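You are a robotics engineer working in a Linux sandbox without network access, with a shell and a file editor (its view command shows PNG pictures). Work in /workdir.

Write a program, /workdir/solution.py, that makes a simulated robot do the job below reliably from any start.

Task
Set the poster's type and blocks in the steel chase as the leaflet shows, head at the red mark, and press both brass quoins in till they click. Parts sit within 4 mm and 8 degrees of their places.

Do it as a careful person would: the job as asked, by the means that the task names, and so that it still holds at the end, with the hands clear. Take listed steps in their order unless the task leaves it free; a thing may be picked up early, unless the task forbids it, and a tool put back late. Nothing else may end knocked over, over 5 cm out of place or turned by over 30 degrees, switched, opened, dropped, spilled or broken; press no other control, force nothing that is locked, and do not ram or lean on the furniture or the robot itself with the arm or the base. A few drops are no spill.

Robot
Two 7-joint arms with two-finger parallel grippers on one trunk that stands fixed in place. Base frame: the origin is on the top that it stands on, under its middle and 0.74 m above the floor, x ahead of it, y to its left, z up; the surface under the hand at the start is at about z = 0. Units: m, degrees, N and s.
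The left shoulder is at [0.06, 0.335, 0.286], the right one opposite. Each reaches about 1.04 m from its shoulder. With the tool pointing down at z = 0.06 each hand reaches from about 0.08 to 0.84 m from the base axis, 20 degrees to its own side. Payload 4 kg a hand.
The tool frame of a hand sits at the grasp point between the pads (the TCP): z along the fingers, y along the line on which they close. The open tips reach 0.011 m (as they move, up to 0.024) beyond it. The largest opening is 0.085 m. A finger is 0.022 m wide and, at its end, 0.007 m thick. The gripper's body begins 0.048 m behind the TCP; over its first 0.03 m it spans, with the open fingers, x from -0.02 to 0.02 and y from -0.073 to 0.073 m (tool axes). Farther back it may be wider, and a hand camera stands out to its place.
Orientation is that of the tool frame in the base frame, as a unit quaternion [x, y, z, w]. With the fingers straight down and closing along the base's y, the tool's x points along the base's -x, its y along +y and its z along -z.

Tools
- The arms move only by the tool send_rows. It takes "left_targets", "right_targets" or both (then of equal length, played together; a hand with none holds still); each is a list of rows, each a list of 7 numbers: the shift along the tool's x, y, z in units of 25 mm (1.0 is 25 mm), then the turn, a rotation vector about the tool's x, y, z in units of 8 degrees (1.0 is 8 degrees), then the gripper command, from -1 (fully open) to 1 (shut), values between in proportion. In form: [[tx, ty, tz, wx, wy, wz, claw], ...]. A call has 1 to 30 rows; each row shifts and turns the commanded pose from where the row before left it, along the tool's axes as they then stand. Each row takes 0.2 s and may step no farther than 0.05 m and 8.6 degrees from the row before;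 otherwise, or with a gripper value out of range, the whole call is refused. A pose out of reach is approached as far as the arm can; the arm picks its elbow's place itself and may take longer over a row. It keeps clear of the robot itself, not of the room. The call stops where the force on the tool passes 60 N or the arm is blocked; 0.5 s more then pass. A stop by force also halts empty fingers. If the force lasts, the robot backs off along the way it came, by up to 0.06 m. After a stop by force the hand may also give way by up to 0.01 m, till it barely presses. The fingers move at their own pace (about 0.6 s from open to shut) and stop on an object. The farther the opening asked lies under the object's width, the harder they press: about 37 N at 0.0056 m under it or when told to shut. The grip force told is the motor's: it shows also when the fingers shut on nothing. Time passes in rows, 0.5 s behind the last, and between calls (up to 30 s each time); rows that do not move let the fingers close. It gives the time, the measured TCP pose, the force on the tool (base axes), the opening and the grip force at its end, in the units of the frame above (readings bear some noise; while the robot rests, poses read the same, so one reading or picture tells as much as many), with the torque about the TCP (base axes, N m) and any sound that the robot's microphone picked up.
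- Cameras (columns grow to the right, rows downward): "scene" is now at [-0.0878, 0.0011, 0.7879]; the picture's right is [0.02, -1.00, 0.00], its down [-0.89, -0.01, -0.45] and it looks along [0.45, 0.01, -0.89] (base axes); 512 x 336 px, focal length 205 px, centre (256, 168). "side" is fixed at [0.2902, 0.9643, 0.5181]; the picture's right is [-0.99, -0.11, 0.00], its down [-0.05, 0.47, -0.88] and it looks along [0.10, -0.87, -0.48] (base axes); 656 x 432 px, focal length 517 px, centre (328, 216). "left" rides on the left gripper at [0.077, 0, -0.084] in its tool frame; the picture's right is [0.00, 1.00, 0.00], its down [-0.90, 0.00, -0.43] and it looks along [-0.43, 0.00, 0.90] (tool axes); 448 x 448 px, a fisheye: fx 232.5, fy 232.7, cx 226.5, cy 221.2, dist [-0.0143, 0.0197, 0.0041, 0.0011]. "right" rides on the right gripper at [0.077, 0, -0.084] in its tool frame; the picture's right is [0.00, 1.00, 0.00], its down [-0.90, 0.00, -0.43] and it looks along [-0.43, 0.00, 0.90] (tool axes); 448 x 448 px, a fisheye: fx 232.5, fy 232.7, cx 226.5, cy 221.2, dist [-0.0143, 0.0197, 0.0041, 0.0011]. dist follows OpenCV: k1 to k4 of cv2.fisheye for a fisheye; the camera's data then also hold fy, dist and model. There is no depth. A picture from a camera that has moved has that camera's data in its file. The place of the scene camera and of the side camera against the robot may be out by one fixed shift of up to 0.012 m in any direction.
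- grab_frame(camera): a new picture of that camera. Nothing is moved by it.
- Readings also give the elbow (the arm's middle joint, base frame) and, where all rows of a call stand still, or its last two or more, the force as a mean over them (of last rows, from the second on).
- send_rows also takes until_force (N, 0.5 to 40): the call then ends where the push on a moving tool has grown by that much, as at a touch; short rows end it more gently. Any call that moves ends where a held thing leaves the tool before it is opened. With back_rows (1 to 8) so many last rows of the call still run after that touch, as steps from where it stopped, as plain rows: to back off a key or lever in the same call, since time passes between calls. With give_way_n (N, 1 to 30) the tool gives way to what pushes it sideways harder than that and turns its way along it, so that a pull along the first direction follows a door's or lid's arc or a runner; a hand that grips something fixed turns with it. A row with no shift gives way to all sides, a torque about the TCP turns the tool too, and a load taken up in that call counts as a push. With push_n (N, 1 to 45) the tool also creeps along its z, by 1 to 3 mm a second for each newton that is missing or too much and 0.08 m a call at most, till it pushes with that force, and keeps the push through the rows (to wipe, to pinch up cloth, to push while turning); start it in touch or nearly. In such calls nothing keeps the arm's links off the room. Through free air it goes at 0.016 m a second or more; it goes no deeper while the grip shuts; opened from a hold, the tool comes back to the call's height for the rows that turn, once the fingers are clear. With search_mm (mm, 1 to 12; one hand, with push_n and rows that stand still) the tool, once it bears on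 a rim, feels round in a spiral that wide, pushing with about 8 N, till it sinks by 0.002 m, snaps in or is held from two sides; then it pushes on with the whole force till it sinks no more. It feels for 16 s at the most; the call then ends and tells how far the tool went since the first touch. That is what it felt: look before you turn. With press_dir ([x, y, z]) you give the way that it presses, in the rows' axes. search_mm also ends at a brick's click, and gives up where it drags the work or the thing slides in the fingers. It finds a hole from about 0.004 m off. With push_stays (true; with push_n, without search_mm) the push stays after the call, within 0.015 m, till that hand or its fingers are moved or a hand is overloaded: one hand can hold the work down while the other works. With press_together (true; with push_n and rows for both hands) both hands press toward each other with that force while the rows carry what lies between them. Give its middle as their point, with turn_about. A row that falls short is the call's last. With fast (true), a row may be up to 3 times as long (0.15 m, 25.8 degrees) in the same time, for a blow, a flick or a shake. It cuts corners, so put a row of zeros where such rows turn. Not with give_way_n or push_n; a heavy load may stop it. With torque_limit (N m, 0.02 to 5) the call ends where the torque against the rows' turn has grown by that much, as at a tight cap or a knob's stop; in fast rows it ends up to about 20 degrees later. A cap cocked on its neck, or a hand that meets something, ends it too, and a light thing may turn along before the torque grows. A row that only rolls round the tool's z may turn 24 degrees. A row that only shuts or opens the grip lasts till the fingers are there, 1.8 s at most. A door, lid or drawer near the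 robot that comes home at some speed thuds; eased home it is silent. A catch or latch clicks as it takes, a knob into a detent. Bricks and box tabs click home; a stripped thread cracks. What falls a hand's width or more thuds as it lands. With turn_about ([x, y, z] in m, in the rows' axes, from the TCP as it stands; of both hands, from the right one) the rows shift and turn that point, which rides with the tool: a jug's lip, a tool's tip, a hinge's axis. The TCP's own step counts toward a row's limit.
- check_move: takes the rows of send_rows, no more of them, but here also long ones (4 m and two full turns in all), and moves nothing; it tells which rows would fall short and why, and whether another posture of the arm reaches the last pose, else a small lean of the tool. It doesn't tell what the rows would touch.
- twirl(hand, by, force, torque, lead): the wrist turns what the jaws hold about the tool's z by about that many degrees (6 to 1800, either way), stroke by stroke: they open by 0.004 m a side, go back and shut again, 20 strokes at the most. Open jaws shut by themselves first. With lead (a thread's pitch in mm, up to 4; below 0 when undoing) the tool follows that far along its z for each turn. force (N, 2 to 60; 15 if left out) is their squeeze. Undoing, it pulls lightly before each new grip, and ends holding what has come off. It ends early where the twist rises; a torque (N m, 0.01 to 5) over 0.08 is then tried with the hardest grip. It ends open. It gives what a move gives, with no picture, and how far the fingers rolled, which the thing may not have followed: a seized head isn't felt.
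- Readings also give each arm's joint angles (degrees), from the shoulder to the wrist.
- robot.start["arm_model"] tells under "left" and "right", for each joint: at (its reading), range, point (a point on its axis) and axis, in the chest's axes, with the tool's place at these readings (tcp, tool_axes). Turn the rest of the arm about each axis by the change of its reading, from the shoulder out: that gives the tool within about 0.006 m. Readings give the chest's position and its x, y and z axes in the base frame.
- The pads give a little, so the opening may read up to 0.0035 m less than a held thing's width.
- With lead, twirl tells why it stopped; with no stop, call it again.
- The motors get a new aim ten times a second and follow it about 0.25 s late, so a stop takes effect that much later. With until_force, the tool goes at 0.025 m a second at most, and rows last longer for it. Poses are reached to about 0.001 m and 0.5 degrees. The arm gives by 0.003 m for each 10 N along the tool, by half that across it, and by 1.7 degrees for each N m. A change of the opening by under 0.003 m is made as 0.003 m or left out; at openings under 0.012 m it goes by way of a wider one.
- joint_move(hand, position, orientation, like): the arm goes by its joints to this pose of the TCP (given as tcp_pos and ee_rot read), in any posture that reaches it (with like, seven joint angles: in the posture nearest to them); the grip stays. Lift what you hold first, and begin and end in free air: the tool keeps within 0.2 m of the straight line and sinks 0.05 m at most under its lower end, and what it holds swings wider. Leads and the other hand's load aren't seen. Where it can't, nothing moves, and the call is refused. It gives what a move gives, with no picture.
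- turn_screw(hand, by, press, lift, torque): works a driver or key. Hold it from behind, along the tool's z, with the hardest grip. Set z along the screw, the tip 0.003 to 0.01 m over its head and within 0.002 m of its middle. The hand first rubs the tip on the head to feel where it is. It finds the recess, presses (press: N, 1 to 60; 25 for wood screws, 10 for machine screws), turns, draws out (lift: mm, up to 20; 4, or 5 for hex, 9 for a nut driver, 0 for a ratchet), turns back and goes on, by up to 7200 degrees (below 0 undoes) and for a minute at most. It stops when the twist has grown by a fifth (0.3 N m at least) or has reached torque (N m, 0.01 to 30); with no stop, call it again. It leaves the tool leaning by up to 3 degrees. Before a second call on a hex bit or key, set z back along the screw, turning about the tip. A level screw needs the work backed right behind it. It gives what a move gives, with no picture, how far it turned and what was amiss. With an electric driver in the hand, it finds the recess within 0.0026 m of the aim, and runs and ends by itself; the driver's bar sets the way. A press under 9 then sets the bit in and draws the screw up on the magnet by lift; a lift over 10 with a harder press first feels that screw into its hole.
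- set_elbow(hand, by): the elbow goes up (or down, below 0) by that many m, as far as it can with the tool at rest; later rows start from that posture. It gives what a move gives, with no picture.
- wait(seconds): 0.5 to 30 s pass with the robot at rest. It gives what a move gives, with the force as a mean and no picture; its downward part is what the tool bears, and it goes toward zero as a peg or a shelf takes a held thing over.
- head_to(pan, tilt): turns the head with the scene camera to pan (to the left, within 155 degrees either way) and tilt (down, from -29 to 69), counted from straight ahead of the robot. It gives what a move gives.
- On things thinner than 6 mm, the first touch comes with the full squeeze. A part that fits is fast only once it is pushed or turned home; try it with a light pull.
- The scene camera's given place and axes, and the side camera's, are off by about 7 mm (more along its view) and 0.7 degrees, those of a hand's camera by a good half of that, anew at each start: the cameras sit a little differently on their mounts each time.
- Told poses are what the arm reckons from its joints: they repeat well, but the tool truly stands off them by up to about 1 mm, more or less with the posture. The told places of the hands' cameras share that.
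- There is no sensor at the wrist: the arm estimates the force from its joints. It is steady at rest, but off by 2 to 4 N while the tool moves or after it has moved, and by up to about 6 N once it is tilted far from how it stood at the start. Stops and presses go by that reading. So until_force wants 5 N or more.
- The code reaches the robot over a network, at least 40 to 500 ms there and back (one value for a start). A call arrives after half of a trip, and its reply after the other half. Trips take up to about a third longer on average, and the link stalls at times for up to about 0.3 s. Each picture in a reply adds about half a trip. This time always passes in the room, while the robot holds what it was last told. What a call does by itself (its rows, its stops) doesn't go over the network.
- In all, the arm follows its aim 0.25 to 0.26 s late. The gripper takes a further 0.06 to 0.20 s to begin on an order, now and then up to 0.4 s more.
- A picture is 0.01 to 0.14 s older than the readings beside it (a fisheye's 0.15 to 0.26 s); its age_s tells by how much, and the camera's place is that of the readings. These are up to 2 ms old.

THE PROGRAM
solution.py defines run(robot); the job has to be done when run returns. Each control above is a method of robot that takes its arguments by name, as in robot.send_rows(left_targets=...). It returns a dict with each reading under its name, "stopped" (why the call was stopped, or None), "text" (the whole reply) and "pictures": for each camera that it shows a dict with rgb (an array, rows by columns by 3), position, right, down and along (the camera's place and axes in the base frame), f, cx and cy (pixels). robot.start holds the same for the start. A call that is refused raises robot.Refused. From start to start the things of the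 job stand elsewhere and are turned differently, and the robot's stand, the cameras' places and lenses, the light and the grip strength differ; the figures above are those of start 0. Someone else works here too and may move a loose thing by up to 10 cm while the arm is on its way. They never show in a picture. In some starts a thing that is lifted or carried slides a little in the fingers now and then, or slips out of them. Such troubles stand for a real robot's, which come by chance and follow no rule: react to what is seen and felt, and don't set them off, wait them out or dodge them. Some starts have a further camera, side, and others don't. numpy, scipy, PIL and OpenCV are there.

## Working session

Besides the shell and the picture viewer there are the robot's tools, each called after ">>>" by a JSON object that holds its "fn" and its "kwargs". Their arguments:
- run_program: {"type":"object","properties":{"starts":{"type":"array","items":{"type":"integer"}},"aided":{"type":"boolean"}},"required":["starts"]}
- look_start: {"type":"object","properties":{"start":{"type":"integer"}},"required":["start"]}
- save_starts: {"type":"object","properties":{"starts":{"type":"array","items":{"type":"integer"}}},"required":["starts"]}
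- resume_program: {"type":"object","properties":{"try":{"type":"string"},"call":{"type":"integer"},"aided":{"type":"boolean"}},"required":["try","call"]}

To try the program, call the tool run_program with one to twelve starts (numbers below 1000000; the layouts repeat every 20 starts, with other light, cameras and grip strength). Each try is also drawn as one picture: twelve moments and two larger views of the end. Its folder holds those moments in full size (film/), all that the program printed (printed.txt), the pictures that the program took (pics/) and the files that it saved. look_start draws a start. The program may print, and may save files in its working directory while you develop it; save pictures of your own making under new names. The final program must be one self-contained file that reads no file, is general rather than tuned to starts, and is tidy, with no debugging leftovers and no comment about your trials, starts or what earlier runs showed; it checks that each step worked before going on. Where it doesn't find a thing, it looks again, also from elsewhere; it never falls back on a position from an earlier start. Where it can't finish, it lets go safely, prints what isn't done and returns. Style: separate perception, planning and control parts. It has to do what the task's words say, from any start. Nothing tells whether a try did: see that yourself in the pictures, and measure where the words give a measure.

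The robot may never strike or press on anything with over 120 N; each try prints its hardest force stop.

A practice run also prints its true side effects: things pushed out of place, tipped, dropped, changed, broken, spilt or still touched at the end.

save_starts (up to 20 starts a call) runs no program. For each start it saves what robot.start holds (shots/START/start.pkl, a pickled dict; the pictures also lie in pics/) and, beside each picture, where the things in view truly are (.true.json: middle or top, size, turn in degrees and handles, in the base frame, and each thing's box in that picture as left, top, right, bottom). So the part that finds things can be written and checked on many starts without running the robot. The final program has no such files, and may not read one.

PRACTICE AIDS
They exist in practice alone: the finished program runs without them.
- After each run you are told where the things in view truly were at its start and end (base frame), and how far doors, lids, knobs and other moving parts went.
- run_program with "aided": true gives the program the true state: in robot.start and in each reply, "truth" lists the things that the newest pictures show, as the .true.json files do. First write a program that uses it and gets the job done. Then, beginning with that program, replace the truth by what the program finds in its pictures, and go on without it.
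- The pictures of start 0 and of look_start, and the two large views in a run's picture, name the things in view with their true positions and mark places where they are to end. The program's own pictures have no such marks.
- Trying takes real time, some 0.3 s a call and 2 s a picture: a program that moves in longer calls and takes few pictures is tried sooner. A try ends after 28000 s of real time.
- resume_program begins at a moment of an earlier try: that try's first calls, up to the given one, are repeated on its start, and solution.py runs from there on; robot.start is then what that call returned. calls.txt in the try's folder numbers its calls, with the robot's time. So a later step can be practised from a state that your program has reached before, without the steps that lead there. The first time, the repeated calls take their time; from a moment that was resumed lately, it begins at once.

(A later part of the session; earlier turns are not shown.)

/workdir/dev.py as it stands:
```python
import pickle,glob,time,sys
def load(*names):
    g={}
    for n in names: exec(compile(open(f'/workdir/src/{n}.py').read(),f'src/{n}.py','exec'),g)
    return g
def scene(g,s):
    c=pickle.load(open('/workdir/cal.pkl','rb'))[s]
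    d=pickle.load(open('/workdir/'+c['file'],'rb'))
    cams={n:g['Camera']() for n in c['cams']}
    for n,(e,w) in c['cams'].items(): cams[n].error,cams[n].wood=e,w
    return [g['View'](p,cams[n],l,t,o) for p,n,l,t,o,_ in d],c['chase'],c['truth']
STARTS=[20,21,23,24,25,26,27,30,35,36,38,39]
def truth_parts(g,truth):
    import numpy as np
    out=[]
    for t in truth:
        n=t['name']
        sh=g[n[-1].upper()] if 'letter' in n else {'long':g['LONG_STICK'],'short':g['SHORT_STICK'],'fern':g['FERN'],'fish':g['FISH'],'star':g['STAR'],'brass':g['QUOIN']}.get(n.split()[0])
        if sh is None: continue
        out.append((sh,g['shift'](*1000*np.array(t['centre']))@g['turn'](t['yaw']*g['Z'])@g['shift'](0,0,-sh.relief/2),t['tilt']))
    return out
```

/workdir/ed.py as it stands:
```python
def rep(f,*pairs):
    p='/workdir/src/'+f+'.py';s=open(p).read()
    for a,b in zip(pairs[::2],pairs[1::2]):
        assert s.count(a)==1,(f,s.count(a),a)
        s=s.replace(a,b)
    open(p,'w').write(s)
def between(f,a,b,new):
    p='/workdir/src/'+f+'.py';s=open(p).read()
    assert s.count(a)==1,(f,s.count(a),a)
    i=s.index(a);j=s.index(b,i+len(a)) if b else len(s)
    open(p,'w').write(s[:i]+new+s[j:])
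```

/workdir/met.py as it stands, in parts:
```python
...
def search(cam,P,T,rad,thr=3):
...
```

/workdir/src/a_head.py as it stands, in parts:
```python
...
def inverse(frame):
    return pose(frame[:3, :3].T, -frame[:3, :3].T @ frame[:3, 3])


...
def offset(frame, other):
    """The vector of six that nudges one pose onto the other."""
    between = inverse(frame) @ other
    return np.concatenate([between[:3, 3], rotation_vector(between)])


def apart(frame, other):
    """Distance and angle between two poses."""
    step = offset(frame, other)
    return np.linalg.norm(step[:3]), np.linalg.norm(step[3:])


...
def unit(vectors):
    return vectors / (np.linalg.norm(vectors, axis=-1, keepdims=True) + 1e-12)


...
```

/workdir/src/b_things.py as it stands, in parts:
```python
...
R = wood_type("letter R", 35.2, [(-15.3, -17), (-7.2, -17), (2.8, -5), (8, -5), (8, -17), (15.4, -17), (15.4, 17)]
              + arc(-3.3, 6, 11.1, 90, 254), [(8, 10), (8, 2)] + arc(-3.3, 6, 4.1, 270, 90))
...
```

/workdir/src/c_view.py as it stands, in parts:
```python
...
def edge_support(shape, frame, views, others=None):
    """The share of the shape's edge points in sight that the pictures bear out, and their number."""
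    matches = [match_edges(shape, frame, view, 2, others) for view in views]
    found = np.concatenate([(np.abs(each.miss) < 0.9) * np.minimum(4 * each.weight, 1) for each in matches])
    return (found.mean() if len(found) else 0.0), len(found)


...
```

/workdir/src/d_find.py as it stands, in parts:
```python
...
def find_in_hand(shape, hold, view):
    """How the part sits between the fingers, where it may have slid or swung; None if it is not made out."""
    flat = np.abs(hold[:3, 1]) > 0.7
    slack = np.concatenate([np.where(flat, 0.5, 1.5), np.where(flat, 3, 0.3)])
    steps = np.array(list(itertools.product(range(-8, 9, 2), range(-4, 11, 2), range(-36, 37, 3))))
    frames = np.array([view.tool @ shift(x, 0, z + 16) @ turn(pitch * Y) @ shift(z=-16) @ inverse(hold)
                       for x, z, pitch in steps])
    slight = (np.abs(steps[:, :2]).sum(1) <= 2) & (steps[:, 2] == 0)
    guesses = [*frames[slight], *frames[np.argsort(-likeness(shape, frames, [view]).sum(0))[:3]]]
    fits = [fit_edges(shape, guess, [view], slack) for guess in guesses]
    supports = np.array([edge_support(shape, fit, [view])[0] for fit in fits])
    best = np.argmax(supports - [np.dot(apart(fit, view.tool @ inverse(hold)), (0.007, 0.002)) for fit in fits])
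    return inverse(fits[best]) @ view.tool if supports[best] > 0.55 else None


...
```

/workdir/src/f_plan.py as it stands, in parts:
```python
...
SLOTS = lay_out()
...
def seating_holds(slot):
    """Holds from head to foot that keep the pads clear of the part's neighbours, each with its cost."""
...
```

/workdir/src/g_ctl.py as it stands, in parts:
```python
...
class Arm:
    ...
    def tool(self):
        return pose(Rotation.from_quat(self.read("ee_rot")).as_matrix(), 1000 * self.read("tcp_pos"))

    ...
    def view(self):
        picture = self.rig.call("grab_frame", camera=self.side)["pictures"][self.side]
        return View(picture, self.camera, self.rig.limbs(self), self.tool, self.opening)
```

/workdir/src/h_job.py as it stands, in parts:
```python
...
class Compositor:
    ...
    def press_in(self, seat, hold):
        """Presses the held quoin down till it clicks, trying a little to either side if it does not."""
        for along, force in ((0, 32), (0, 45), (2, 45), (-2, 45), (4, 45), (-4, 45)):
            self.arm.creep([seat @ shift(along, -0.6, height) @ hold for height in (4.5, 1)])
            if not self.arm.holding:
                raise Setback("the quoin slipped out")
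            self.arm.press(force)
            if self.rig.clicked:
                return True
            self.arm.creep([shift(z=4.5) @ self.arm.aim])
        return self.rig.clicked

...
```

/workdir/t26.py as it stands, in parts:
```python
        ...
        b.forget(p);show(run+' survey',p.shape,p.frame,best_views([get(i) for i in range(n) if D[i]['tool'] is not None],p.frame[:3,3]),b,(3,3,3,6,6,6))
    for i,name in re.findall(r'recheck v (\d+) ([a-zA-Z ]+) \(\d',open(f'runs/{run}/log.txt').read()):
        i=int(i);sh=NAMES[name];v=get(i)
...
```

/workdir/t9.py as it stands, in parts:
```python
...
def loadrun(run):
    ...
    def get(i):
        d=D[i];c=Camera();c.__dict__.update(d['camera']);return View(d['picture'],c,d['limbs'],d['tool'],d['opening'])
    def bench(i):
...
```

View /workdir/v/a.png

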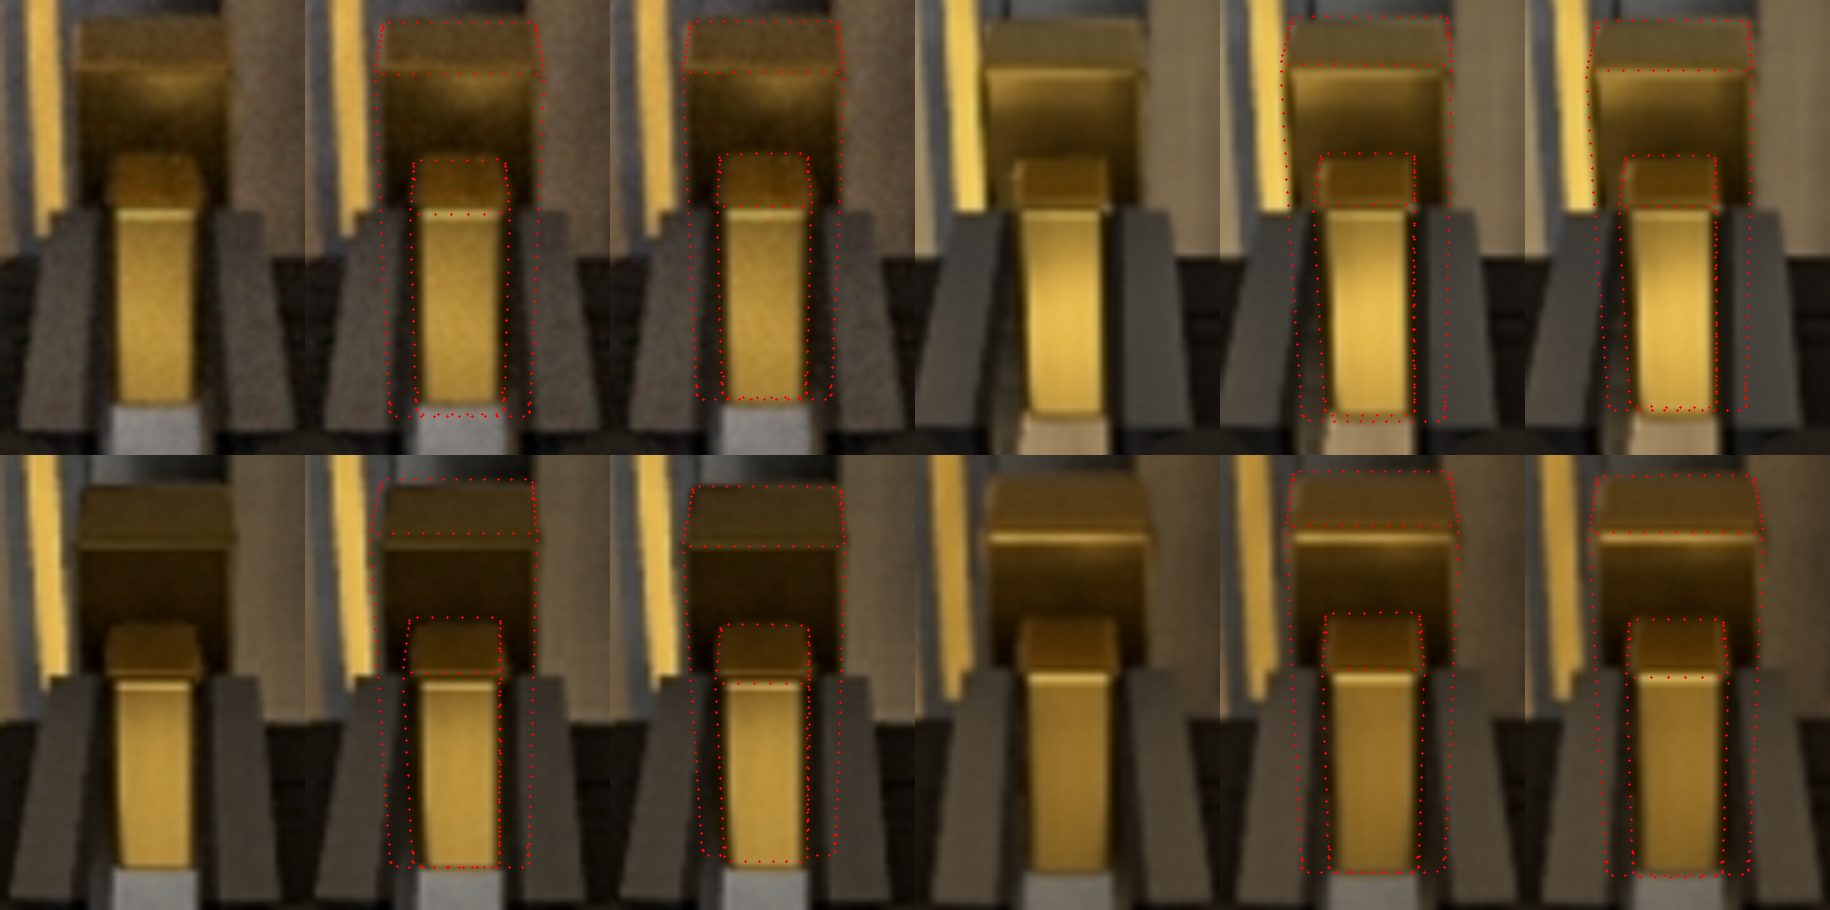

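```bash
cd /workdir && cat > t28.py <<'E'
import glob,re,numpy as np
n=0
for f in sorted(glob.glob('runs/02[234]*/log.txt')):
    name=None;k=0
    for l in open(f):
        m=re.search(r'PICK # \d+ (.*?) (left|right) .*lean (\S+) .*goal (\S)',l)
        if m: name=m.group(1),m.group(3),m.group(4);k=0
        m=re.search(r'inhand v (\d+) \((\S+), (\[.*\])\)',l)
        if m:
            o=np.array(eval(m.group(3)));n+=1;k+=1
            if np.linalg.norm(o[:3])>2.8 or np.linalg.norm(o[3:])>6: print(f[5:16],m.group(1),name,k,m.group(2),o.tolist())
        if 'inhand' in l and 'LOST' in l: print(f,l)
print(n)
E
python3 t28.py
```

```text
022_start80 34 ('letter R', '42.0', '[') 1 0.92 [7.3, 0.2, -4.4, -0.0, 9.8, -0.0]
022_start80 35 ('letter R', '42.0', '[') 2 1.0 [-4.3, -0.0, -2.4, -0.0, 9.0, 0.0]
022_start81 28 ('letter I', '27.0', '[') 1 0.76 [-0.1, 1.2, -3.3, 9.7, -0.0, 0.0]
022_start81 57 ('short stick', '0.0', 'F') 1 0.97 [2.5, -0.2, -2.5, 0.1, -1.3, -0.1]
022_start81 97 ('quoin', '45.0', '[') 1 0.94 [-0.1, -1.1, -3.3, -7.6, 0.0, 0.0]
022_start81 100 ('quoin', '0.0', 'F') 1 0.91 [5.7, -0.1, -2.1, -0.0, -23.9, 0.0]
022_start81 101 ('quoin', '0.0', 'F') 2 0.93 [-3.3, 0.1, 3.7, 0.0, 16.8, -0.0]
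022_start81 105 ('quoin', '45.0', '[') 1 0.97 [-0.4, -2.7, -7.5, -6.9, -0.0, -0.1]
022_start82 68 ('star ornament', '0.0', 'F') 1 0.98 [0.2, 0.1, -2.9, -0.0, -0.4, -0.0]
022_start82 100 ('long stick', '0.0', 'F') 1 0.93 [-5.6, -0.3, 5.1, 0.0, -1.6, -0.2]
022_start82 101 ('long stick', '0.0', 'F') 2 0.93 [5.3, 0.5, -7.0, -0.0, 1.8, 0.4]
022_start82 103 ('long stick', '0.0', 'F') 1 0.95 [-5.6, -0.4, 4.6, 0.0, -1.3, -0.2]
022_start82 104 ('long stick', '0.0', 'F') 2 0.94 [5.3, 0.4, -6.2, -0.0, 1.6, 0.4]
022_start82 110 ('quoin', '15.0', '[') 1 1.0 [0.0, -5.8, 5.2, 30.5, -0.0, 0.0]
022_start82 115 ('quoin', '0.0', 'F') 1 0.85 [2.1, -0.1, -5.5, 0.0, 0.9, -0.0]
022_start82 119 ('quoin', '45.0', '[') 1 0.93 [0.1, -2.1, -8.2, -5.9, 0.0, -0.1]
022_start83 34 ('letter R', '32.0', '[') 1 0.8 [0.1, -2.7, -2.6, -18.5, -0.1, 0.0]
022_start83 35 ('letter R', '32.0', '[') 2 0.98 [-0.1, 7.9, -0.3, 0.1, -0.1, -0.0]
022_start83 49 ('long stick', '0.0', 'F') 1 0.98 [5.6, 0.0, 1.2, -0.0, 0.8, -0.1]
022_start83 50 ('long stick', '0.0', 'F') 2 0.89 [-4.2, -0.1, -0.8, 0.0, 4.6, 0.1]
022_start83 92 ('star ornament', '0.0', 'F') 1 0.98 [-1.8, 0.2, -2.2, 0.0, -1.1, -0.0]
022_start83 96 ('long stick', '0.0', 'F') 1 0.92 [-0.3, 0.6, 3.0, -0.0, 4.4, -0.2]
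022_start83 119 ('quoin', '15.0', '[') 1 0.99 [-0.2, -2.1, 3.9, 0.2, -0.1, 0.1]
022_start83 121 ('quoin', '35.0', '[') 1 0.92 [0.1, -2.3, -7.8, 4.2, -0.0, 0.0]
022_start84 20 ('letter T', '0.0', 'F') 1 0.97 [-0.7, 0.9, -4.0, 0.0, -0.4, 0.0]
022_start84 28 ('letter I', '30.0', '[') 1 0.88 [0.2, 4.3, -9.3, -23.2, 0.0, 0.0]
022_start84 51 ('short stick', '0.0', 'F') 1 0.93 [4.4, -0.2, -3.9, -0.1, 0.5, 0.1]
022_start85 95 ('star ornament', '45.0', '[') 1 1.0 [5.3, -0.0, -5.2, 0.0, 18.1, 0.0]
022_start85 114 ('quoin', '0.0', '[') 1 0.92 [-0.2, -3.4, -0.8, -2.2, 0.0, 0.0]
022_start85 118 ('quoin', '0.0', 'F') 1 0.84 [1.6, -0.4, -4.2, -0.0, 1.9, 0.0]
022_start86 62 ('star ornament', '0.0', 'F') 1 0.95 [-0.3, 0.4, -3.3, -0.0, -0.2, -0.1]
022_start86 96 ('quoin', '36.0', '[') 1 0.92 [0.0, -2.3, -9.5, -1.1, -0.1, -0.0]
022_start87 104 ('quoin', '45.0', '[') 1 0.97 [0.0, -2.1, -8.1, -5.5, -0.0, 0.0]
022_start87 114 ('quoin', '0.0', '[') 1 0.95 [-0.2, 1.0, -0.1, -6.2, -0.1, 0.1]
022_start87 117 ('quoin', '45.0', '[') 1 0.98 [-0.1, -1.4, -6.3, -2.6, 0.0, 0.0]
023_start80 52 ('short stick', '0.0', 'F') 1 0.83 [-1.3, -0.0, -2.7, -0.0, -0.0, -0.1]
023_start80 98 ('quoin', '35.0', '[') 1 0.86 [-0.0, -0.8, -3.0, 2.8, 0.0, 0.1]
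023_start83 34 ('letter R', '32.0', '[') 1 1.0 [0.2, 3.1, -7.6, -20.7, -0.0, 0.0]
023_start83 57 ('short stick', '0.0', 'F') 1 0.98 [-2.3, 0.0, -2.2, -0.1, 0.4, -0.1]
023_start83 114 ('quoin', '35.0', '[') 1 0.95 [0.0, -1.4, -6.7, 2.9, -0.0, 0.0]
023_start88 98 ('quoin', '0.0', 'F') 1 0.87 [1.2, -0.7, -2.6, 0.0, 3.2, 0.1]
023_start90 24 ('letter N', '0.0', 'F') 1 0.91 [-0.1, 0.0, -5.9, 0.2, -1.2, 0.3]
023_start90 40 ('long stick', '0.0', 'F') 1 0.95 [0.8, -0.0, 4.2, 0.0, -5.1, -0.0]
023_start90 76 ('letter A', '0.0', 'F') 1 0.96 [0.5, -0.1, -3.7, -0.1, -0.4, -0.2]
023_start91 99 ('quoin', '0.0', 'F') 1 0.96 [1.6, 0.5, -3.8, 0.0, 1.0, -0.1]
023_start92 50 ('fish block', '42.0', '[') 1 0.98 [-0.1, -1.2, -2.0, 6.8, -0.5, -0.1]
023_start92 107 ('quoin', '15.0', '[') 1 0.78 [0.2, -1.7, -2.8, 1.6, 0.1, 0.1]
023_start92 111 ('quoin', '0.0', 'F') 1 0.93 [1.4, -0.1, -3.0, 0.0, 1.6, -0.0]
024_start91 40 ('long stick', '0.0', 'F') 1 0.96 [4.2, -0.4, -0.6, 0.0, -1.6, -0.3]
024_start91 98 ('quoin', '45.0', '[') 1 0.94 [-0.2, 5.7, 0.1, 11.1, 0.1, 0.0]
024_start93 48 ('fish block', '2.0', 'F') 1 0.93 [0.2, -0.5, 3.6, 0.5, 0.4, 0.3]
024_start93 106 ('quoin', '36.0', '[') 1 0.97 [-0.2, 0.0, -4.8, -3.1, -0.0, -0.1]
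024_start94 54 ('short stick', '22.0', '[') 1 1.0 [0.3, -0.0, 0.2, -22.0, 0.0, -0.0]
024_start94 81 ('letter L', '0.0', 'F') 1 0.95 [2.3, -0.2, -1.6, 0.1, 0.9, -0.1]
024_start94 101 ('quoin', '35.0', '[') 1 0.96 [-0.1, -1.5, -5.0, -7.7, -0.0, 0.0]
024_start95 24 ('letter T', '0.0', 'F') 1 0.96 [1.0, 0.1, -5.2, 0.0, 1.2, -0.1]
024_start95 54 ('short stick', '19.0', '[') 1 1.0 [0.6, 0.6, 2.4, 18.7, 0.0, 0.1]
024_start95 119 ('quoin', '35.0', '[') 1 0.94 [-0.0, -2.3, -5.9, 2.7, 0.0, 0.0]
024_start95 129 ('quoin', '35.0', '[') 1 0.97 [-0.3, -1.0, -3.0, 2.1, -0.0, -0.1]
024_start95 131 ('quoin', '0.0', 'F') 1 0.89 [2.0, -0.3, -4.1, -0.0, 1.4, 0.1]
024_start96 28 ('letter I', '30.0', '[') 1 0.94 [-0.6, -0.1, 2.9, -0.0, -0.4, 0.0]
024_start96 94 ('quoin', '35.0', '[') 1 0.93 [-0.3, 1.1, -3.2, 1.6, -0.0, 0.0]
024_start96 100 ('quoin', '45.0', '[') 1 0.97 [-0.3, -0.6, -3.2, 1.8, -0.0, -0.0]
024_start98 56 ('long stick', '0.0', 'F') 1 0.93 [-2.0, 0.4, -2.6, -0.0, 1.8, -0.2]
024_start98 90 ('quoin', '35.0', '[') 1 0.96 [-0.4, -0.7, -3.3, 1.7, -0.1, 0.0]
024_start98 92 ('quoin', '0.0', 'F') 1 0.89 [2.4, 0.4, -3.8, 0.0, 3.5, -0.1]
024_start99 28 ('letter I', '42.0', '[') 1 0.98 [3.7, -0.1, -0.8, -0.0, -9.4, -0.0]
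024_start99 39 ('letter P', '0.0', 'F') 1 0.94 [-0.9, 0.1, -2.8, 0.0, -1.5, 0.0]
024_start99 47 ('fish block', '15.0', 'F') 1 0.58 [-1.0, -0.1, 2.9, 0.6, -0.8, -0.0]
024_start99 61 ('long stick', '0.0', 'F') 1 1.0 [0.2, -0.1, -2.9, -0.0, -2.3, 0.3]
024_start99 134 ('quoin', '35.0', '[') 1 0.89 [0.0, -2.3, -3.7, 4.2, 0.0, -0.0]
564
```

```bash
cd /workdir && cat > e2.py <<'E'
from ed import *
rep('d_find', '''    best = np.argmax(supports - [np.dot(apart(fit, view.tool @ inverse(hold)), (0.007, 0.002)) for fit in fits])
''', '''    expected = view.tool @ inverse(hold)
    sight = unit(expected[:3, 3] - view.eye)
    surprises = [(*apart(fit, expected), abs((fit - expected)[:3, 3] @ sight)) for fit in fits]
    best = np.argmax(supports - np.dot(surprises, (0.007, 0.002, 0.02)))
''')
rep('h_job', "((0, 32), (0, 45), (2, 45), (-2, 45), (4, 45), (-4, 45))", "((0, 32), (2, 34), (-2, 34), (0, 45), (2.5, 45), (-2.5, 45), (4.5, 40), (-4.5, 40))")
E
python3 e2.py; cat > t29.py <<'E'
from t9 import *
import re,os
np.set_printoptions(precision=1,suppress=True,linewidth=150)
for f in sorted(glob.glob(f'runs/{sys.argv[1]}*/bench.pkl')):
    run=f.split('/')[1];D,get,bench=loadrun(run)
    for l in open(f'runs/{run}/log.txt'):
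        m=re.search(r'PICK # \d+ (.*?) (left|right) .*lean (\S+) .*goal (\S)',l)
        if m: name=m.group(1),m.group(3),m.group(4);k=0
        m=re.search(r'inhand v (\d+) \((\S+), (\[.*\])\)',l)
        if m:
            o=np.array(eval(m.group(3)));k+=1;i=int(m.group(1))
            if k==1 and name[1:]==('0.0','F') and (np.linalg.norm(o[:3])>2.8 or np.linalg.norm(o[3:])>6):
                slot=SLOTS[len(D[i]['state']['placed'])];v=get(i);R=[]
                for c,h,w in seating_holds(slot):
                    if c: continue
                    r=find_in_hand(slot.shape,h,v)
                    if r is not None: R.append((round(float(edge_support(slot.shape,v.tool@inverse(r),[v])[0]),2),offset(inverse(h),inverse(r))))
                print(run,i,name[0],m.group(2),o,'->',*[x for r in R for x in r],flush=True)
    del D
E
(python3 t29.py 022 > o1.txt 2>&1 & python3 t29.py '02[34]' > o2.txt 2>&1; wait); cat o1.txt o2.txt
```

```text
022_start81 57 short stick 0.97 [ 2.5 -0.2 -2.5  0.1 -1.3 -0.1] -> 0.97 [ 2.5 -0.2 -2.5  0.1 -1.3 -0.1] 0.96 [ 8.5  0.1 -3.  -0.1  1.8 -0.1]
022_start81 100 quoin 0.91 [  5.7  -0.1  -2.1  -0.  -23.9   0. ] -> 0.87 [-0.7 -0.4 -0.7  0.1  0.9  0. ] 0.87 [ 0.7  0.4 -0.7 -0.1 -0.9  0. ]
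022_start82 68 star ornament 0.98 [ 0.2  0.1 -2.9 -0.  -0.4 -0. ] -> 0.98 [ 4.  -0.  -2.   0.   0.2 -0.1] 0.98 [ 0.3  0.1 -2.7 -0.  -0.4 -0. ]
022_start82 100 long stick 0.93 [-5.6 -0.3  5.1  0.  -1.6 -0.2] -> 0.92 [ 0.  -0.2 -0.2  0.   1.1 -0.2] 0.92 [-0.   0.2 -0.2 -0.  -1.1 -0.2]
022_start82 103 long stick 0.95 [-5.6 -0.4  4.6  0.  -1.3 -0.2] -> 0.95 [ 5.6  0.4  4.6 -0.   1.3 -0.2] 0.95 [-5.6 -0.4  4.6  0.  -1.3 -0.2]
022_start82 115 quoin 0.85 [ 2.1 -0.1 -5.5  0.   0.9 -0. ] -> 0.81 [-1.  -0.7  0.   0.   1.   0.1] 0.81 [ 1.   0.7  0.  -0.  -1.   0.1]
022_start83 49 long stick 0.98 [ 5.6  0.   1.2 -0.   0.8 -0.1] -> 0.96 [-0.   0.1 -0.1 -0.   1.  -0.1] 0.96 [ 0.  -0.1 -0.1  0.  -1.  -0.1]
022_start83 92 star ornament 0.98 [-1.8  0.2 -2.2  0.  -1.1 -0. ] -> 0.97 [ 6.3 -0.2 -1.9 -0.   1.1 -0. ] 0.98 [-1.5  0.2 -1.9  0.  -1.  -0. ]
022_start83 96 long stick 0.92 [-0.3  0.6  3.  -0.   4.4 -0.2] -> 0.94 [ 0.2 -0.5  1.   0.  -1.9 -0.1] 0.94 [-0.2  0.5  1.  -0.   1.9 -0.1]
022_start84 20 letter T 0.97 [-0.7  0.9 -4.   0.  -0.4  0. ] -> 0.76 [ 0.6 -0.9 -3.7 -0.   0.3  0. ] 0.97 [-0.6  0.9 -3.8  0.  -0.5  0. ]
022_start84 51 short stick 0.93 [ 4.4 -0.2 -3.9 -0.1  0.5  0.1] -> 0.9 [ 2.5  0.2 -1.3 -0.   0.1  0.1] 0.9 [ 7.8  0.  -2.8  0.1 -0.7  0.1]
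022_start85 118 quoin 0.84 [ 1.6 -0.4 -4.2 -0.   1.9  0. ] -> 0.8 [-0.4 -0.3 -1.3 -0.   1.3  0.1] 0.8 [ 0.4  0.3 -1.3  0.  -1.3  0.1]
022_start86 62 star ornament 0.95 [-0.3  0.4 -3.3 -0.  -0.2 -0.1] -> 0.96 [ 4.6 -0.4 -2.6  0.1  0.2 -0.1] 0.96 [-0.1  0.4 -3.  -0.  -0.2 -0.1]
023_start80 52 short stick 0.83 [-1.3 -0.  -2.7 -0.  -0.  -0.1] -> 0.78 [  8.4   0.    2.3   0.1 -14.7  -0.2] 0.81 [-0.5 -0.  -1.7 -0.  -0.5 -0.1]
023_start83 57 short stick 0.98 [-2.3  0.  -2.2 -0.1  0.4 -0.1] -> 0.74 [ 8.1  0.   5.4  0.2 30.1 -0.1] 0.98 [-2.3  0.  -2.2 -0.1  0.4 -0.1]
023_start88 98 quoin 0.87 [ 1.2 -0.7 -2.6  0.   3.2  0.1] -> 0.87 [ 1.2 -0.7 -2.6  0.   3.2  0.1] 0.87 [-1.2  0.7 -2.6 -0.  -3.2  0.1]
023_start90 24 letter N 0.91 [-0.1  0.  -5.9  0.2 -1.2  0.3] -> 0.91 [ 0.1 -0.  -5.9 -0.2  1.2  0.3] 0.91 [-0.1  0.  -5.9  0.2 -1.2  0.3]
023_start90 40 long stick 0.95 [ 0.8 -0.   4.2  0.  -5.1 -0. ] -> 0.89 [ 0.6 -0.   0.2  0.  -0.7  0. ] 0.89 [-0.6  0.   0.2 -0.   0.7  0. ]
023_start90 76 letter A 0.96 [ 0.5 -0.1 -3.7 -0.1 -0.4 -0.2] -> 0.67 [-0.5  0.1 -3.8  0.   0.1 -0. ] 0.95 [ 0.6 -0.1 -3.5 -0.1 -0.5 -0.2]
023_start91 99 quoin 0.96 [ 1.6  0.5 -3.8  0.   1.  -0.1] -> 0.94 [ 0.3  0.5 -1.5  0.   0.8 -0.1] 0.94 [-0.3 -0.5 -1.5 -0.  -0.8 -0.1]
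023_start92 111 quoin 0.93 [ 1.4 -0.1 -3.   0.   1.6 -0. ] -> 0.93 [ 1.4 -0.1 -3.   0.   1.6 -0. ] 0.93 [-1.4  0.1 -3.  -0.  -1.6 -0. ]
024_start91 40 long stick 0.96 [ 4.2 -0.4 -0.6  0.  -1.6 -0.3] -> 0.92 [-0.3 -0.3 -0.6  0.  -1.7 -0.3] 0.92 [ 0.3  0.3 -0.6 -0.   1.7 -0.3]
024_start94 81 letter L 0.95 [ 2.3 -0.2 -1.6  0.1  0.9 -0.1] -> 0.94 [ 1.6 -0.1 -0.4  0.1  0.8 -0. ] 0.76 [-0.2  0.   0.3 -0.  -0.5 -0. ]
024_start95 24 letter T 0.96 [ 1.   0.1 -5.2  0.   1.2 -0.1] -> 0.96 [ 1.   0.1 -5.2  0.   1.2 -0.1] 0.72 [-1.  -0.1 -5.  -0.  -0.8 -0.1]
024_start95 131 quoin 0.89 [ 2.  -0.3 -4.1 -0.   1.4  0.1] -> 0.84 [-0.3  0.3  1.3  0.   0.7 -0. ] 0.84 [ 0.3 -0.3  1.3 -0.  -0.7 -0. ]
024_start98 56 long stick 0.93 [-2.   0.4 -2.6 -0.   1.8 -0.2] -> 0.93 [-2.   0.4 -2.6 -0.   1.8 -0.2] 0.93 [ 2.  -0.4 -2.6  0.  -1.8 -0.2]
024_start98 92 quoin 0.89 [ 2.4  0.4 -3.8  0.   3.5 -0.1] -> 0.89 [ 2.4  0.4 -3.8  0.   3.5 -0.1] 0.89 [-2.4 -0.4 -3.8 -0.  -3.5 -0.1]
024_start99 39 letter P 0.94 [-0.9  0.1 -2.8  0.  -1.5  0. ] -> 0.57 [ 0.7 -0.1 -2.2  0.   7.3 -0.1] 0.94 [-0.9  0.1 -2.8  0.  -1.5  0. ]
024_start99 61 long stick 1.0 [ 0.2 -0.1 -2.9 -0.  -2.3  0.3] -> 0.97 [-0.2 -0.1 -0.3  0.  -0.1  0.1] 0.97 [ 0.2  0.1 -0.3 -0.   0.1  0.1]
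```

```bash
cd /workdir && awk 'length>120 {print FILENAME": "FNR}' src/[a-h]_*.py; cat src/a_head.py; sed -n '150,300p' src/b_things.py; cat src/c_view.py
```

```text
"""Sets the poster forme in the steel chase and locks it with the two quoins.

Lengths are in millimetres and angles in degrees; a pose is a 4 x 4 matrix in the base frame.
The file has four parts: what the things look like, perception, planning and control.
"""
import contextlib
import functools
import itertools
import math
from collections import Counter, namedtuple

import cv2
import numpy as np
from scipy import ndimage
from scipy.spatial.transform import Rotation

X, Y, Z = np.eye(3)


def pose(rotation=np.eye(3), place=(0, 0, 0)):
    result = np.eye(4)
    result[:3, :3], result[:3, 3] = rotation, place
    return result


def shift(x=0.0, y=0.0, z=0.0):
    return pose(place=(x, y, z))


def turn(vector):
    """The pose that turns by a rotation vector."""
    return pose(cv2.Rodrigues(np.radians(np.asarray(vector, float)))[0])


def inverse(frame):
    return pose(frame[:3, :3].T, -frame[:3, :3].T @ frame[:3, 3])


def apply(frame, points):
    return np.asarray(points) @ frame[:3, :3].T + frame[:3, 3]


def rotation_vector(frame):
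    return Rotation.from_matrix(frame[:3, :3]).as_rotvec(degrees=True)


def nudged(frame, step):
    """The pose shifted along and turned about its own axes by a vector of six."""
    return frame @ shift(*step[:3]) @ turn(step[3:])


def offset(frame, other):
    """The vector of six that nudges one pose onto the other."""
    between = inverse(frame) @ other
    return np.concatenate([between[:3, 3], rotation_vector(between)])


def apart(frame, other):
    """Distance and angle between two poses."""
    step = offset(frame, other)
    return np.linalg.norm(step[:3]), np.linalg.norm(step[3:])


def level_distance(point, other):
    return np.linalg.norm((point - other)[..., :2], axis=-1)


def unit(vectors):
    return vectors / (np.linalg.norm(vectors, axis=-1, keepdims=True) + 1e-12)


def heading(vector):
    return math.degrees(math.atan2(vector[1], vector[0]))


def wrapped(angle):
    return (angle + 180) % 360 - 180


def swing(start, end):
    """The rotation vector of the shortest turn from one direction to another."""
    normal = np.cross(start, end)
    return unit(normal) * math.degrees(math.atan2(np.linalg.norm(normal), start @ end))


class Boxes(namedtuple("Boxes", "frames halves")):
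    """A body made of boxes: the pose of each one's middle and its half sizes."""

    @staticmethod
    def spanning(*spans):
        spans = np.array(spans, float)
        return Boxes(np.array([shift(*middle) for middle in spans.mean(2)]), np.ptp(spans, axis=2) / 2)

    @staticmethod
    def post(x, y, radius, foot, top):
        """An eight-sided column."""
        frames = [shift(x, y, (foot + top) / 2) @ turn(yaw * Z) for yaw in (0, 45, 90, 135)]
        return Boxes(np.array(frames), np.tile([radius, 0.42 * radius, (top - foot) / 2], (4, 1)))

    @staticmethod
    def joined(bodies):
        return Boxes(*(np.concatenate(arrays) for arrays in zip(*bodies)))

    def at(self, frame):
        return Boxes(frame @ self.frames, self.halves)

    def only(self, chosen):
        return Boxes(self.frames[chosen], self.halves[chosen])

    def points(self, count=2):
        """A lattice of points in each box; two a side gives the corners."""
        lattice = np.array(list(itertools.product(np.linspace(-1, 1, count), repeat=3)))
        turned = (lattice * self.halves[:, None]) @ self.frames[:, :3, :3].transpose(0, 2, 1)
        return turned + self.frames[:, None, :3, 3]

    def hide(self, points, eye, grown=-0.2):
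        """For each point, whether a box lies between it and the eye."""
        start = (points - self.frames[:, None, :3, 3]) @ self.frames[:, :3, :3]
        way = (eye - points) @ self.frames[:, :3, :3] + 1e-9
        half = self.halves[:, None] + grown
        near, far = (-half - start) / way, (half - start) / way
        enter, leave = np.minimum(near, far).max(2), np.maximum(near, far).min(2)
        return (np.maximum(enter, 0) < np.minimum(leave, 1)).any(0)

    def gap(self, other, enough=40.0):
        """The least gap to another body along separating axes, up to `enough`; negative on overlap."""
        between = other.frames[None, :, :3, 3] - self.frames[:, None, :3, 3]
        extents = [np.einsum("nij,nj->ni", np.abs(body.frames[:, :3, :3]), body.halves) for body in (self, other)]
        i, j = np.nonzero((np.abs(between) - extents[0][:, None] - extents[1]).max(2) < enough)
        mine, theirs = self.frames[i, :3, :3].transpose(0, 2, 1), other.frames[j, :3, :3].transpose(0, 2, 1)
        crossed = np.cross(mine[:, :, None], theirs[:, None]).reshape(-1, 9, 3)
        axes = np.concatenate([mine, theirs, unit(crossed + 1e-6)], axis=1).transpose(0, 2, 1)
        reach = self.halves[i, None] @ np.abs(mine @ axes) + other.halves[j, None] @ np.abs(theirs @ axes)
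        return (np.abs(between[i, j, None] @ axes) - reach).max(axis=(1, 2)).min(initial=enough)




class OpenPads:
    """The outline of the two open finger pads in the tool's frame, as the hand's camera sees it."""

    @staticmethod
    def edges():
        samples = []
        for side in (-1, 1):
            inside, outside = 42.66 * side, 49.07 * side
            samples += edge((-10.9, inside, -20), (-10.9, inside, 6), 1, X, X, dark=X)
            samples += edge((-6, inside, 11.05), (6, inside, 11.05), 1, X, X, dark=-Z)
            samples += edge((11, inside + side, 7.6), (11, outside - side, 7.6), 0.5, X, X, dark=-Z)
            samples += edge((11, outside, 0), (11, outside, 6), 1, X, X, dark=-side * Y)
        return bundled(samples)

    @staticmethod
    def hides(points, _eye):
        return np.zeros(len(points), bool)


def wood_type(name, width, *figure, reversible=False):
    return Shape(name, (width, 40, 20), BROWN, BROWN, figure, relief=3.0, reversible=reversible)


CHASE = Chase()
T = wood_type("letter T", 33.6, [(-3.75, -17), (3.75, -17), (3.75, 10), (14.6, 10), (14.6, 17), (-14.6, 17),
                                 (-14.6, 10), (-3.75, 10)])
N = wood_type("letter N", 38.9, half_turned([(-17.3, -17), (-9.7, -17), (9.8, 5.9), (9.8, -17), (17.3, -17)]),
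              reversible=True)
I = wood_type("letter I", 18.8, half_turned([(-7.2, -17), (7.2, -17), (7.2, -10.7), (3.75, -10.7), (3.75, 10.7),
                                             (7.2, 10.7)]), reversible=True)
R = wood_type("letter R", 35.2, [(-15.3, -17), (-7.2, -17), (2.8, -5), (8, -5), (8, -17), (15.4, -17), (15.4, 17)]
              + arc(-3.3, 6, 11.1, 90, 254), [(8, 10), (8, 2)] + arc(-3.3, 6, 4.1, 270, 90))
P = wood_type("letter P", 32.0, [(6.4, -5), (6.4, -17), (13.9, -17), (13.9, 17)] + arc(-2.3, 6, 11.1, 90, 270),
              [(6.4, 10), (6.4, 2)] + arc(-2.3, 6, 4.1, 270, 90))
E = wood_type("letter E", 26.4, [(-11.1, -17), (11.1, -17), (11.1, 17), (-11.1, 17), (-11.1, 10), (3.6, 10),
                                 (3.6, 3.3), (-8, 3.3), (-8, -3.3), (3.6, -3.3), (3.6, -10), (-11.1, -10)])
L = wood_type("letter L", 24.9, [(-10.3, -17), (10.3, -17), (10.3, 17), (2.8, 17), (2.8, -10), (-10.3, -10)])
A = wood_type("letter A", 36.0, [(-15.7, -17), (-8.2, -17), (-6, -10.2), (6, -10.2), (8.2, -17), (15.7, -17),
                                 (4.7, 17), (-4.7, 17)], [(-3.9, -3.7), (0, 8.4), (3.9, -3.7)])
S = wood_type("letter S", 27.8, half_turned([(11.6, -17), (11.6, -10)] + arc(-1.2, -6.75, 3.35, 270, 90)
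                                            + arc(1.2, 6.75, 10.35, -90, 90)), reversible=True)
STAR = wood_type("star ornament", 21.2, half_turned([(0, -14), (2.4, -3.3), (8.8, 0), (2.4, 3.3)]), reversible=True)
FISH = Shape("fish block", (72, 54, 23), BLUE, BROWN,
             [[(-29, 0), (-22, -6.8), (-14, -11), (-4, -11.9), (2.3, -17), (2, -10), (17, -1.3), (29, -11), (25, 0),
               (29, 11), (17, 1.3), (4.5, 8.9), (1.9, 18.8), (-7.5, 11.9), (-14, 11), (-22, 6.8)]])
FERN = Shape("fern block", (72, 54, 23), GREEN, BROWN,
             [[(-24, -7.5), (-14, -12), (-8, -9.5), (-1, -4), (8, 1), (28, 6.3), (19, 11.5), (4, 14), (-10, 12),
               (-21, 8), (-26.5, 3)]])
LONG_STICK = Shape("long stick", (159, 14, 14), PALE, PALE, reversible=True)
SHORT_STICK = Shape("short stick", (14.6, 54, 14), PALE, PALE, reversible=True)
QUOIN = Shape("quoin", (48, 17.7, 14), BRASS, BRASS, knob=(27.3, 10, 11), reversible=True)

# The leaflet's steps from the head down, each line from left to right as seen from the foot.
LEAFLET = [[T, N, I, R, P], [LONG_STICK], [FISH, SHORT_STICK, FERN], [LONG_STICK],
           [STAR, E, L, A, S, STAR], [LONG_STICK], [QUOIN, QUOIN]]
BOARD_TOP = 6.0


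# ======================================================================================
# The hand's shape
# ======================================================================================

WIDE_OPEN = 85.0
CAMERA_PLACE = np.array([77.0, 0.0, -84.0])
PAD_HALF_WIDTH, PAD_THICKNESS = 11.0, 7.0


def tip_reach(opening):
    """How far the finger tips stand beyond the tool's origin."""
    return math.sqrt(57.5 ** 2 - (opening / 2 - 5.7) ** 2) - 33.0


@functools.lru_cache(maxsize=200)
def hand_body(opening):
    """The hand in the tool's frame: five boxes for each finger, the palm, then what lies behind it."""
    tip, inside = tip_reach(opening), opening / 2
    knuckle = max((58 - inside) / math.sin(math.radians(27)), 40)
    finger = Boxes.joined([
        Boxes.spanning(((-PAD_HALF_WIDTH, PAD_HALF_WIDTH), (inside, inside + PAD_THICKNESS), (tip - 38, tip)),
                       ((-8, 8), (inside + 1, inside + 14), (tip - 40, tip - 6)),
                       ((-19.5, 19.5), (inside, inside + 29), (-90, tip - 38))),
        Boxes.spanning(((-10, 10), (-8, 0), (-34, 0)), ((-19.5, 19.5), (-25, 0), (-knuckle, -34))).at(
            shift(0, inside + 14, tip - 9.5) @ turn(27 * X))])
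    return Boxes.joined([finger, finger.at(turn(180 * Z)), Boxes.spanning(
        ((-20, 20), (-60, 60), (-106, -55)), ((-38, 38), (-38, 38), (-265, -104)),
        ((-56, -30), (-18, 18), (-124, -85)), ((36, 101), (-15, 15), (-132, -83)),
        ((30, 82), (-48, 48), (-174, -140)), ((-48, 48), (-48, 48), (-360, -265)))])


# ======================================================================================
# Perception
# ======================================================================================


class Camera:
    """What is learnt about one camera: how it truly sits on its mount, and how it renders the board's wood."""

    def __init__(self):
        self.error = np.eye(4)
        self.wood = None


class View:
    """One picture, with the place it was taken from and the pixels that the robot does not cover."""

    def __init__(self, picture, camera, limbs, tool=None, opening=WIDE_OPEN):
        axes = Rotation.from_matrix(np.column_stack([picture[key] for key in ("right", "down", "along")]))
        self.told = pose(axes.as_matrix(), 1000 * np.array(picture["position"]))
        self.camera, self.tool = camera, tool
        self.image = np.asarray(picture["rgb"], np.float32)
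        self.focal = np.array([picture["f"], picture.get("fy", picture["f"])], np.float32)
        self.centre = np.array([picture["cx"], picture["cy"]], np.float32)
        self.fisheye = [float(k) for k in picture["dist"]] if picture.get("model") == "fisheye" else None
        self.open = self._open_pixels(limbs, opening)

    @property
    def frame(self):
        return self.told @ self.camera.error

    @property
    def eye(self):
        return self.frame[:3, 3]

    def lens(self, x, y, z):
        """Column and row of points given in the camera's own axes."""
        if self.fisheye:
            radius = np.sqrt(x * x + y * y) + 1e-6
            angle = np.arctan2(radius, z)
            square, (k1, k2, k3, k4) = angle * angle, self.fisheye
            scale = angle * (1 + square * (k1 + square * (k2 + square * (k3 + square * k4)))) / radius
        else:
            scale = 1 / np.maximum(z, 1)
        return self.centre[0] + self.focal[0] * x * scale, self.centre[1] + self.focal[1] * y * scale

    def project(self, points):
        return np.stack(self.lens(*np.moveaxis(apply(inverse(self.frame), points), -1, 0)), axis=-1)

    def sample(self, pixels, image=None):
        """Interpolated values at a two-dimensional array of pixel positions."""
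        return cv2.remap(self.image if image is None else image, pixels.astype(np.float32), None,
                         cv2.INTER_CUBIC, borderMode=cv2.BORDER_REPLICATE)

    def shows(self, pixels):
        cells = np.clip(np.round(pixels), 0, np.array(self.open.shape[::-1]) - 1).astype(int)
        return self.open[cells[..., 1], cells[..., 0]]

    def _open_pixels(self, limbs, opening):
        rows, columns = self.image.shape[:2]
        covered = np.full((rows, columns), 1 if self.fisheye else 0, np.uint8)
        cv2.circle(covered, (columns // 2, rows // 2), int(0.56 * columns), 0, -1)
        cv2.rectangle(covered, (0, 0), (columns - 1, rows - 1), 1, 3)
        for start, end, radius in limbs:
            for point in np.linspace(start, end, 25):
                way = point - self.eye
                if way @ self.frame[:3, 2] > max(radius, 0.3 * np.linalg.norm(way)):
                    across = unit(np.cross(way, X))
                    ring = [point + apply(turn(unit(way) * angle), radius * across) for angle in range(0, 360, 45)]
                    cv2.fillConvexPoly(covered, self.project(ring).astype(np.int32), 1)
        if self.tool is not None:
            for box in hand_body(round(opening)).only(slice(11)).at(self.tool).points(3):
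                cv2.fillConvexPoly(covered, cv2.convexHull(self.project(box).astype(np.int32)), 1)
        return cv2.dilate(covered, np.ones((5, 5), np.uint8)) == 0


# ---- Fitting a shape's edges to pictures ----

# For each edge point in sight: how far off the nearest edge in the picture is (pixels), how clear
# that edge is (0 to 1), and how its place changes as the point moves (pixels a millimetre).
Matches = namedtuple("Matches", "points miss weight slope")


def edges_in_sight(shape, frame, view, others):
    edges, eye = shape.edges(), apply(inverse(frame), view.eye)
    toward = unit(eye - edges.points)
    facing = np.stack([(toward * edges.face).sum(1), (toward * edges.other_face).sum(1)])
    most, least = facing.max(0), facing.min(0)
    chosen = np.where(edges.outer, (most > 0.15) & ((least < 0) | (least > 0.12)), (least > 0) & (most > 0.15))
    chosen &= ~shape.hides(edges.points, eye) & (np.abs((toward * edges.along).sum(1)) < 0.97)
    points = apply(frame, edges.points)
    chosen &= view.shows(view.project(points))
    if others is not None and chosen.any():
        chosen[chosen] = ~others.hide(points[chosen] + 2 * unit(view.eye - points[chosen]), view.eye, 0.5)
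    return points[chosen], edges.along[chosen] @ frame[:3, :3].T, edges.dark[chosen] @ frame[:3, :3].T


def match_edges(shape, frame, view, reach, others=None):
    points, along, dark = edges_in_sight(shape, frame, view, others)
    if not len(points):
        return Matches(points, np.zeros(0), np.zeros(0), points)
    pixels = view.project(points)
    change = view.project(points[:, None] + 0.5 * np.eye(3)) - view.project(points[:, None] - 0.5 * np.eye(3))
    tangent = unit(np.einsum("ni,nij->nj", along, change))
    normal = tangent[:, ::-1] * (-1, 1)
    slope = np.einsum("nij,nj->ni", change, normal)
    steps = np.arange(-reach - 1, reach + 1.01, 0.25)
    line = pixels[:, None] + steps[:, None] * normal[:, None]
    profile = sum(view.sample(line + side * tangent[:, None]) for side in (-1.2, 0, 1.2)) / 3
    rise = (profile[:, 4:] - profile[:, :-4]) / (profile.mean(axis=(1, 2), keepdims=True) + 25)
    strength = np.linalg.norm(rise, axis=2)
    before, here, after = strength[:, :-2], strength[:, 1:-1], strength[:, 2:]
    right_way = rise[:, 1:-1, 0] * (slope * dark).sum(1)[:, None] <= 0
    steps = steps[3:-3]
    appeal = ((here >= before) & (here > after) & right_way) * here * np.exp(-1.4 * (steps / reach) ** 2)
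    best = np.arange(len(points)), appeal.argmax(1)
    bend = np.minimum(before[best] - 2 * here[best] + after[best], -1e-9)
    miss = steps[best[1]] + np.clip(0.125 * (before[best] - after[best]) / bend, -0.25, 0.25)
    return Matches(points, miss, (appeal[best] > 0) * np.clip((here[best] - 0.035) / 0.1, 0, 1), slope)


def leverage(matches, frame):
    """How the matched edges move in the picture when they are nudged in the given frame."""
    slope, arm = matches.slope @ frame[:3, :3], apply(inverse(frame), matches.points)
    return np.hstack([slope, np.radians(np.cross(arm, slope))])


def robust_step(rows, matches, drift, slack, scale):
    """The step that best closes the misses, held back by how far the unknowns may drift."""
    rows = np.vstack(rows)
    miss, weight = (np.concatenate([getattr(each, key) for each in matches]) for key in ("miss", "weight"))
    stiffness, step = 1 / np.square(slack), np.zeros(len(drift))
    for _ in range(5):
        weighted = rows.T * (weight / (1 + ((miss - rows @ step) / scale) ** 2))
        step = np.linalg.solve(weighted @ rows + np.diag(stiffness), weighted @ miss - stiffness * drift)
    return step


def fit_edges(shape, guess, views, slack, others=None, reaches=(4, 3, 2, 1.5)):
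    """The pose near the guess at which the shape's edges lie on those in the pictures."""
    frame = guess
    for reach in reaches:
        matches = [match_edges(shape, frame, view, reach, others) for view in views]
        rows = [leverage(each, frame) for each in matches]
        frame = nudged(frame, robust_step(rows, matches, offset(guess, frame), slack, reach / 3))
    return frame


def edge_support(shape, frame, views, others=None):
    """The share of the shape's edge points in sight that the pictures bear out, and their number."""
    matches = [match_edges(shape, frame, view, 2, others) for view in views]
    found = np.concatenate([(np.abs(each.miss) < 0.9) * np.minimum(4 * each.weight, 1) for each in matches])
    return (found.mean() if len(found) else 0.0), len(found)


# ---- Finding the chase, and learning the cameras from it ----


def table_grid(cell, height):
    """Points over the table top: rows run along x and columns along y."""
    x, y = np.meshgrid(np.arange(0, 760, cell), np.arange(-800, 800, cell), indexing="ij")
    return np.stack([x, y, np.full(x.shape, height)], axis=-1).astype(float)


def chase_looks(image):
    """Brightness and two hues, which tell wood, steel and the red mark apart in any light."""
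    red, green, blue = np.moveaxis(np.log(np.maximum(image, 0) + 12), -1, 0)
    return np.stack([0.3 * green, 1.5 * (red - green), 1.5 * (green - blue)], axis=-1).astype(np.float32)


def spot_chase(view):
    """The chase's rough pose anywhere in the view and how like it the picture is there (up to 1)."""
    cell, span = 4, 39
    grid = table_grid(cell, BOARD_TOP - CHASE.foot + CHASE.rim)
    plan = chase_looks(view.sample(view.project(grid), cv2.GaussianBlur(view.image, (0, 0), 0.6)))
    drawing = np.full((8 * span + 1, 8 * span + 1, 3), (190, 155, 105), np.float32)
    (x, y), (far_x, far_y) = CHASE.inner, CHASE.outer
    patches = [((-far_x, far_x, -far_y, far_y), (65, 62, 62)), ((-x, x, -y, y), (140, 133, 128)),
               (CHASE.head_mark, (200, 65, 55))] + [(mark, (190, 150, 70)) for mark in CHASE.quoin_marks]
    for patch, colour in patches:
        left, right, low, high = np.round(np.array(patch) + cell * span).astype(int)
        drawing[left:right, low:high] = colour
    drawing, best = chase_looks(cv2.GaussianBlur(drawing, (0, 0), 2.5)), (-1, None)
    for yaw in range(0, 360, 5):
        warp = cv2.getRotationMatrix2D((cell * span, cell * span), yaw, 1) / cell
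        template = cv2.warpAffine(drawing, warp, (2 * span + 1,) * 2, borderMode=cv2.BORDER_REPLICATE)[5:-5, 5:-5]
        _, likeness, _, (column, row) = cv2.minMaxLoc(cv2.matchTemplate(plan, template, cv2.TM_CCOEFF_NORMED))
        if likeness > best[0]:
            best = likeness, shift(*grid[row + span - 5, column + span - 5] - CHASE.rim * Z) @ turn(yaw * Z)
    return best[1], best[0]


def wood_colour(views, chase):
    """The colour of the board round the chase."""
    x, y = CHASE.outer + 22
    ring = apply(chase, bundled(outline_edges(rectangle(-x, x, -y, y), CHASE.foot, CHASE.foot, 4)).points)
    seen = [view.sample(view.project(ring[None]))[0][view.shows(view.project(ring))] for view in views]
    logs = np.log(np.maximum(np.concatenate(seen), 1))
    level = logs.mean(1, keepdims=True)
    unclipped = logs[:, 0] <= max(math.log(215), np.percentile(logs[:, 0], 15))
    red, green, blue = np.exp(np.median((logs - level)[unclipped], axis=0) + np.median(level))
    return np.array([max(red, 1.17 * green) if red > 245 else red, green, blue], np.float32)


def calibrate(camera, views, chase):
    """Finds how a hand camera sits from its pictures of the chase and of its own open fingers.

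    Returns the chase's pose."""
    pads, first = OpenPads(), views[0]
    blend = View.__new__(View)
    blend.__dict__.update(first.__dict__, image=sum(view.image for view in views) / len(views),
                          open=np.ones_like(first.open))

    def pad_match(place):
        camera.error = shift(*place)
        matches = match_edges(pads, first.tool, blend, 4)
        return (matches.weight * np.exp(-(matches.miss / 3) ** 2)).sum()

    sideways = np.arange(-6, 6.1, 1.5)
    camera.error = shift(*max(itertools.product(sideways, sideways, np.arange(-15, 15.1, 3)), key=pad_match))
    slack = np.array([3, 3, 6, 0.5, 0.5, 0.5, 30, 30, 0.5, 0.1, 0.1, 10])

    def adjust(frame, pictures, reaches):
        level = frame
        for reach in reaches:
            matches = [match_edges(pads, first.tool, blend, reach)]
            rows = [np.hstack([-leverage(matches[0], blend.frame), np.zeros((len(matches[0].miss), 6))])]
            for view in pictures:
                found = match_edges(CHASE, frame, view, reach)
                matches.append(found._replace(weight=0.2 * found.weight))
                rows.append(np.hstack([-leverage(found, view.frame), leverage(found, frame)]))
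            drift = np.concatenate([offset(np.eye(4), camera.error), offset(level, frame)])
            step = robust_step(rows, matches, drift, slack, reach / 3)
            camera.error, frame = nudged(camera.error, step[:6]), nudged(frame, step[6:])
        return frame

    adjust(chase, [], (4, 3, 2))
    return adjust(snap_chase(chase, first), views, (4, 4, 3, 3, 2, 2, 2))


def snap_chase(guess, view, others=None):
    """The chase's exact pose from a guess that may be a finger's breadth out."""
    slack = (20, 20, 0.1, 0.02, 0.02, 10)
    fits = [fit_edges(CHASE, guess @ shift(x, y), [view], slack, others, (8, 6, 4, 2))
            for x, y in itertools.product((-16, -8, 0, 8, 16), repeat=2)]
    return max(fits, key=lambda frame: edge_support(CHASE, frame, [view], others)[0])
```

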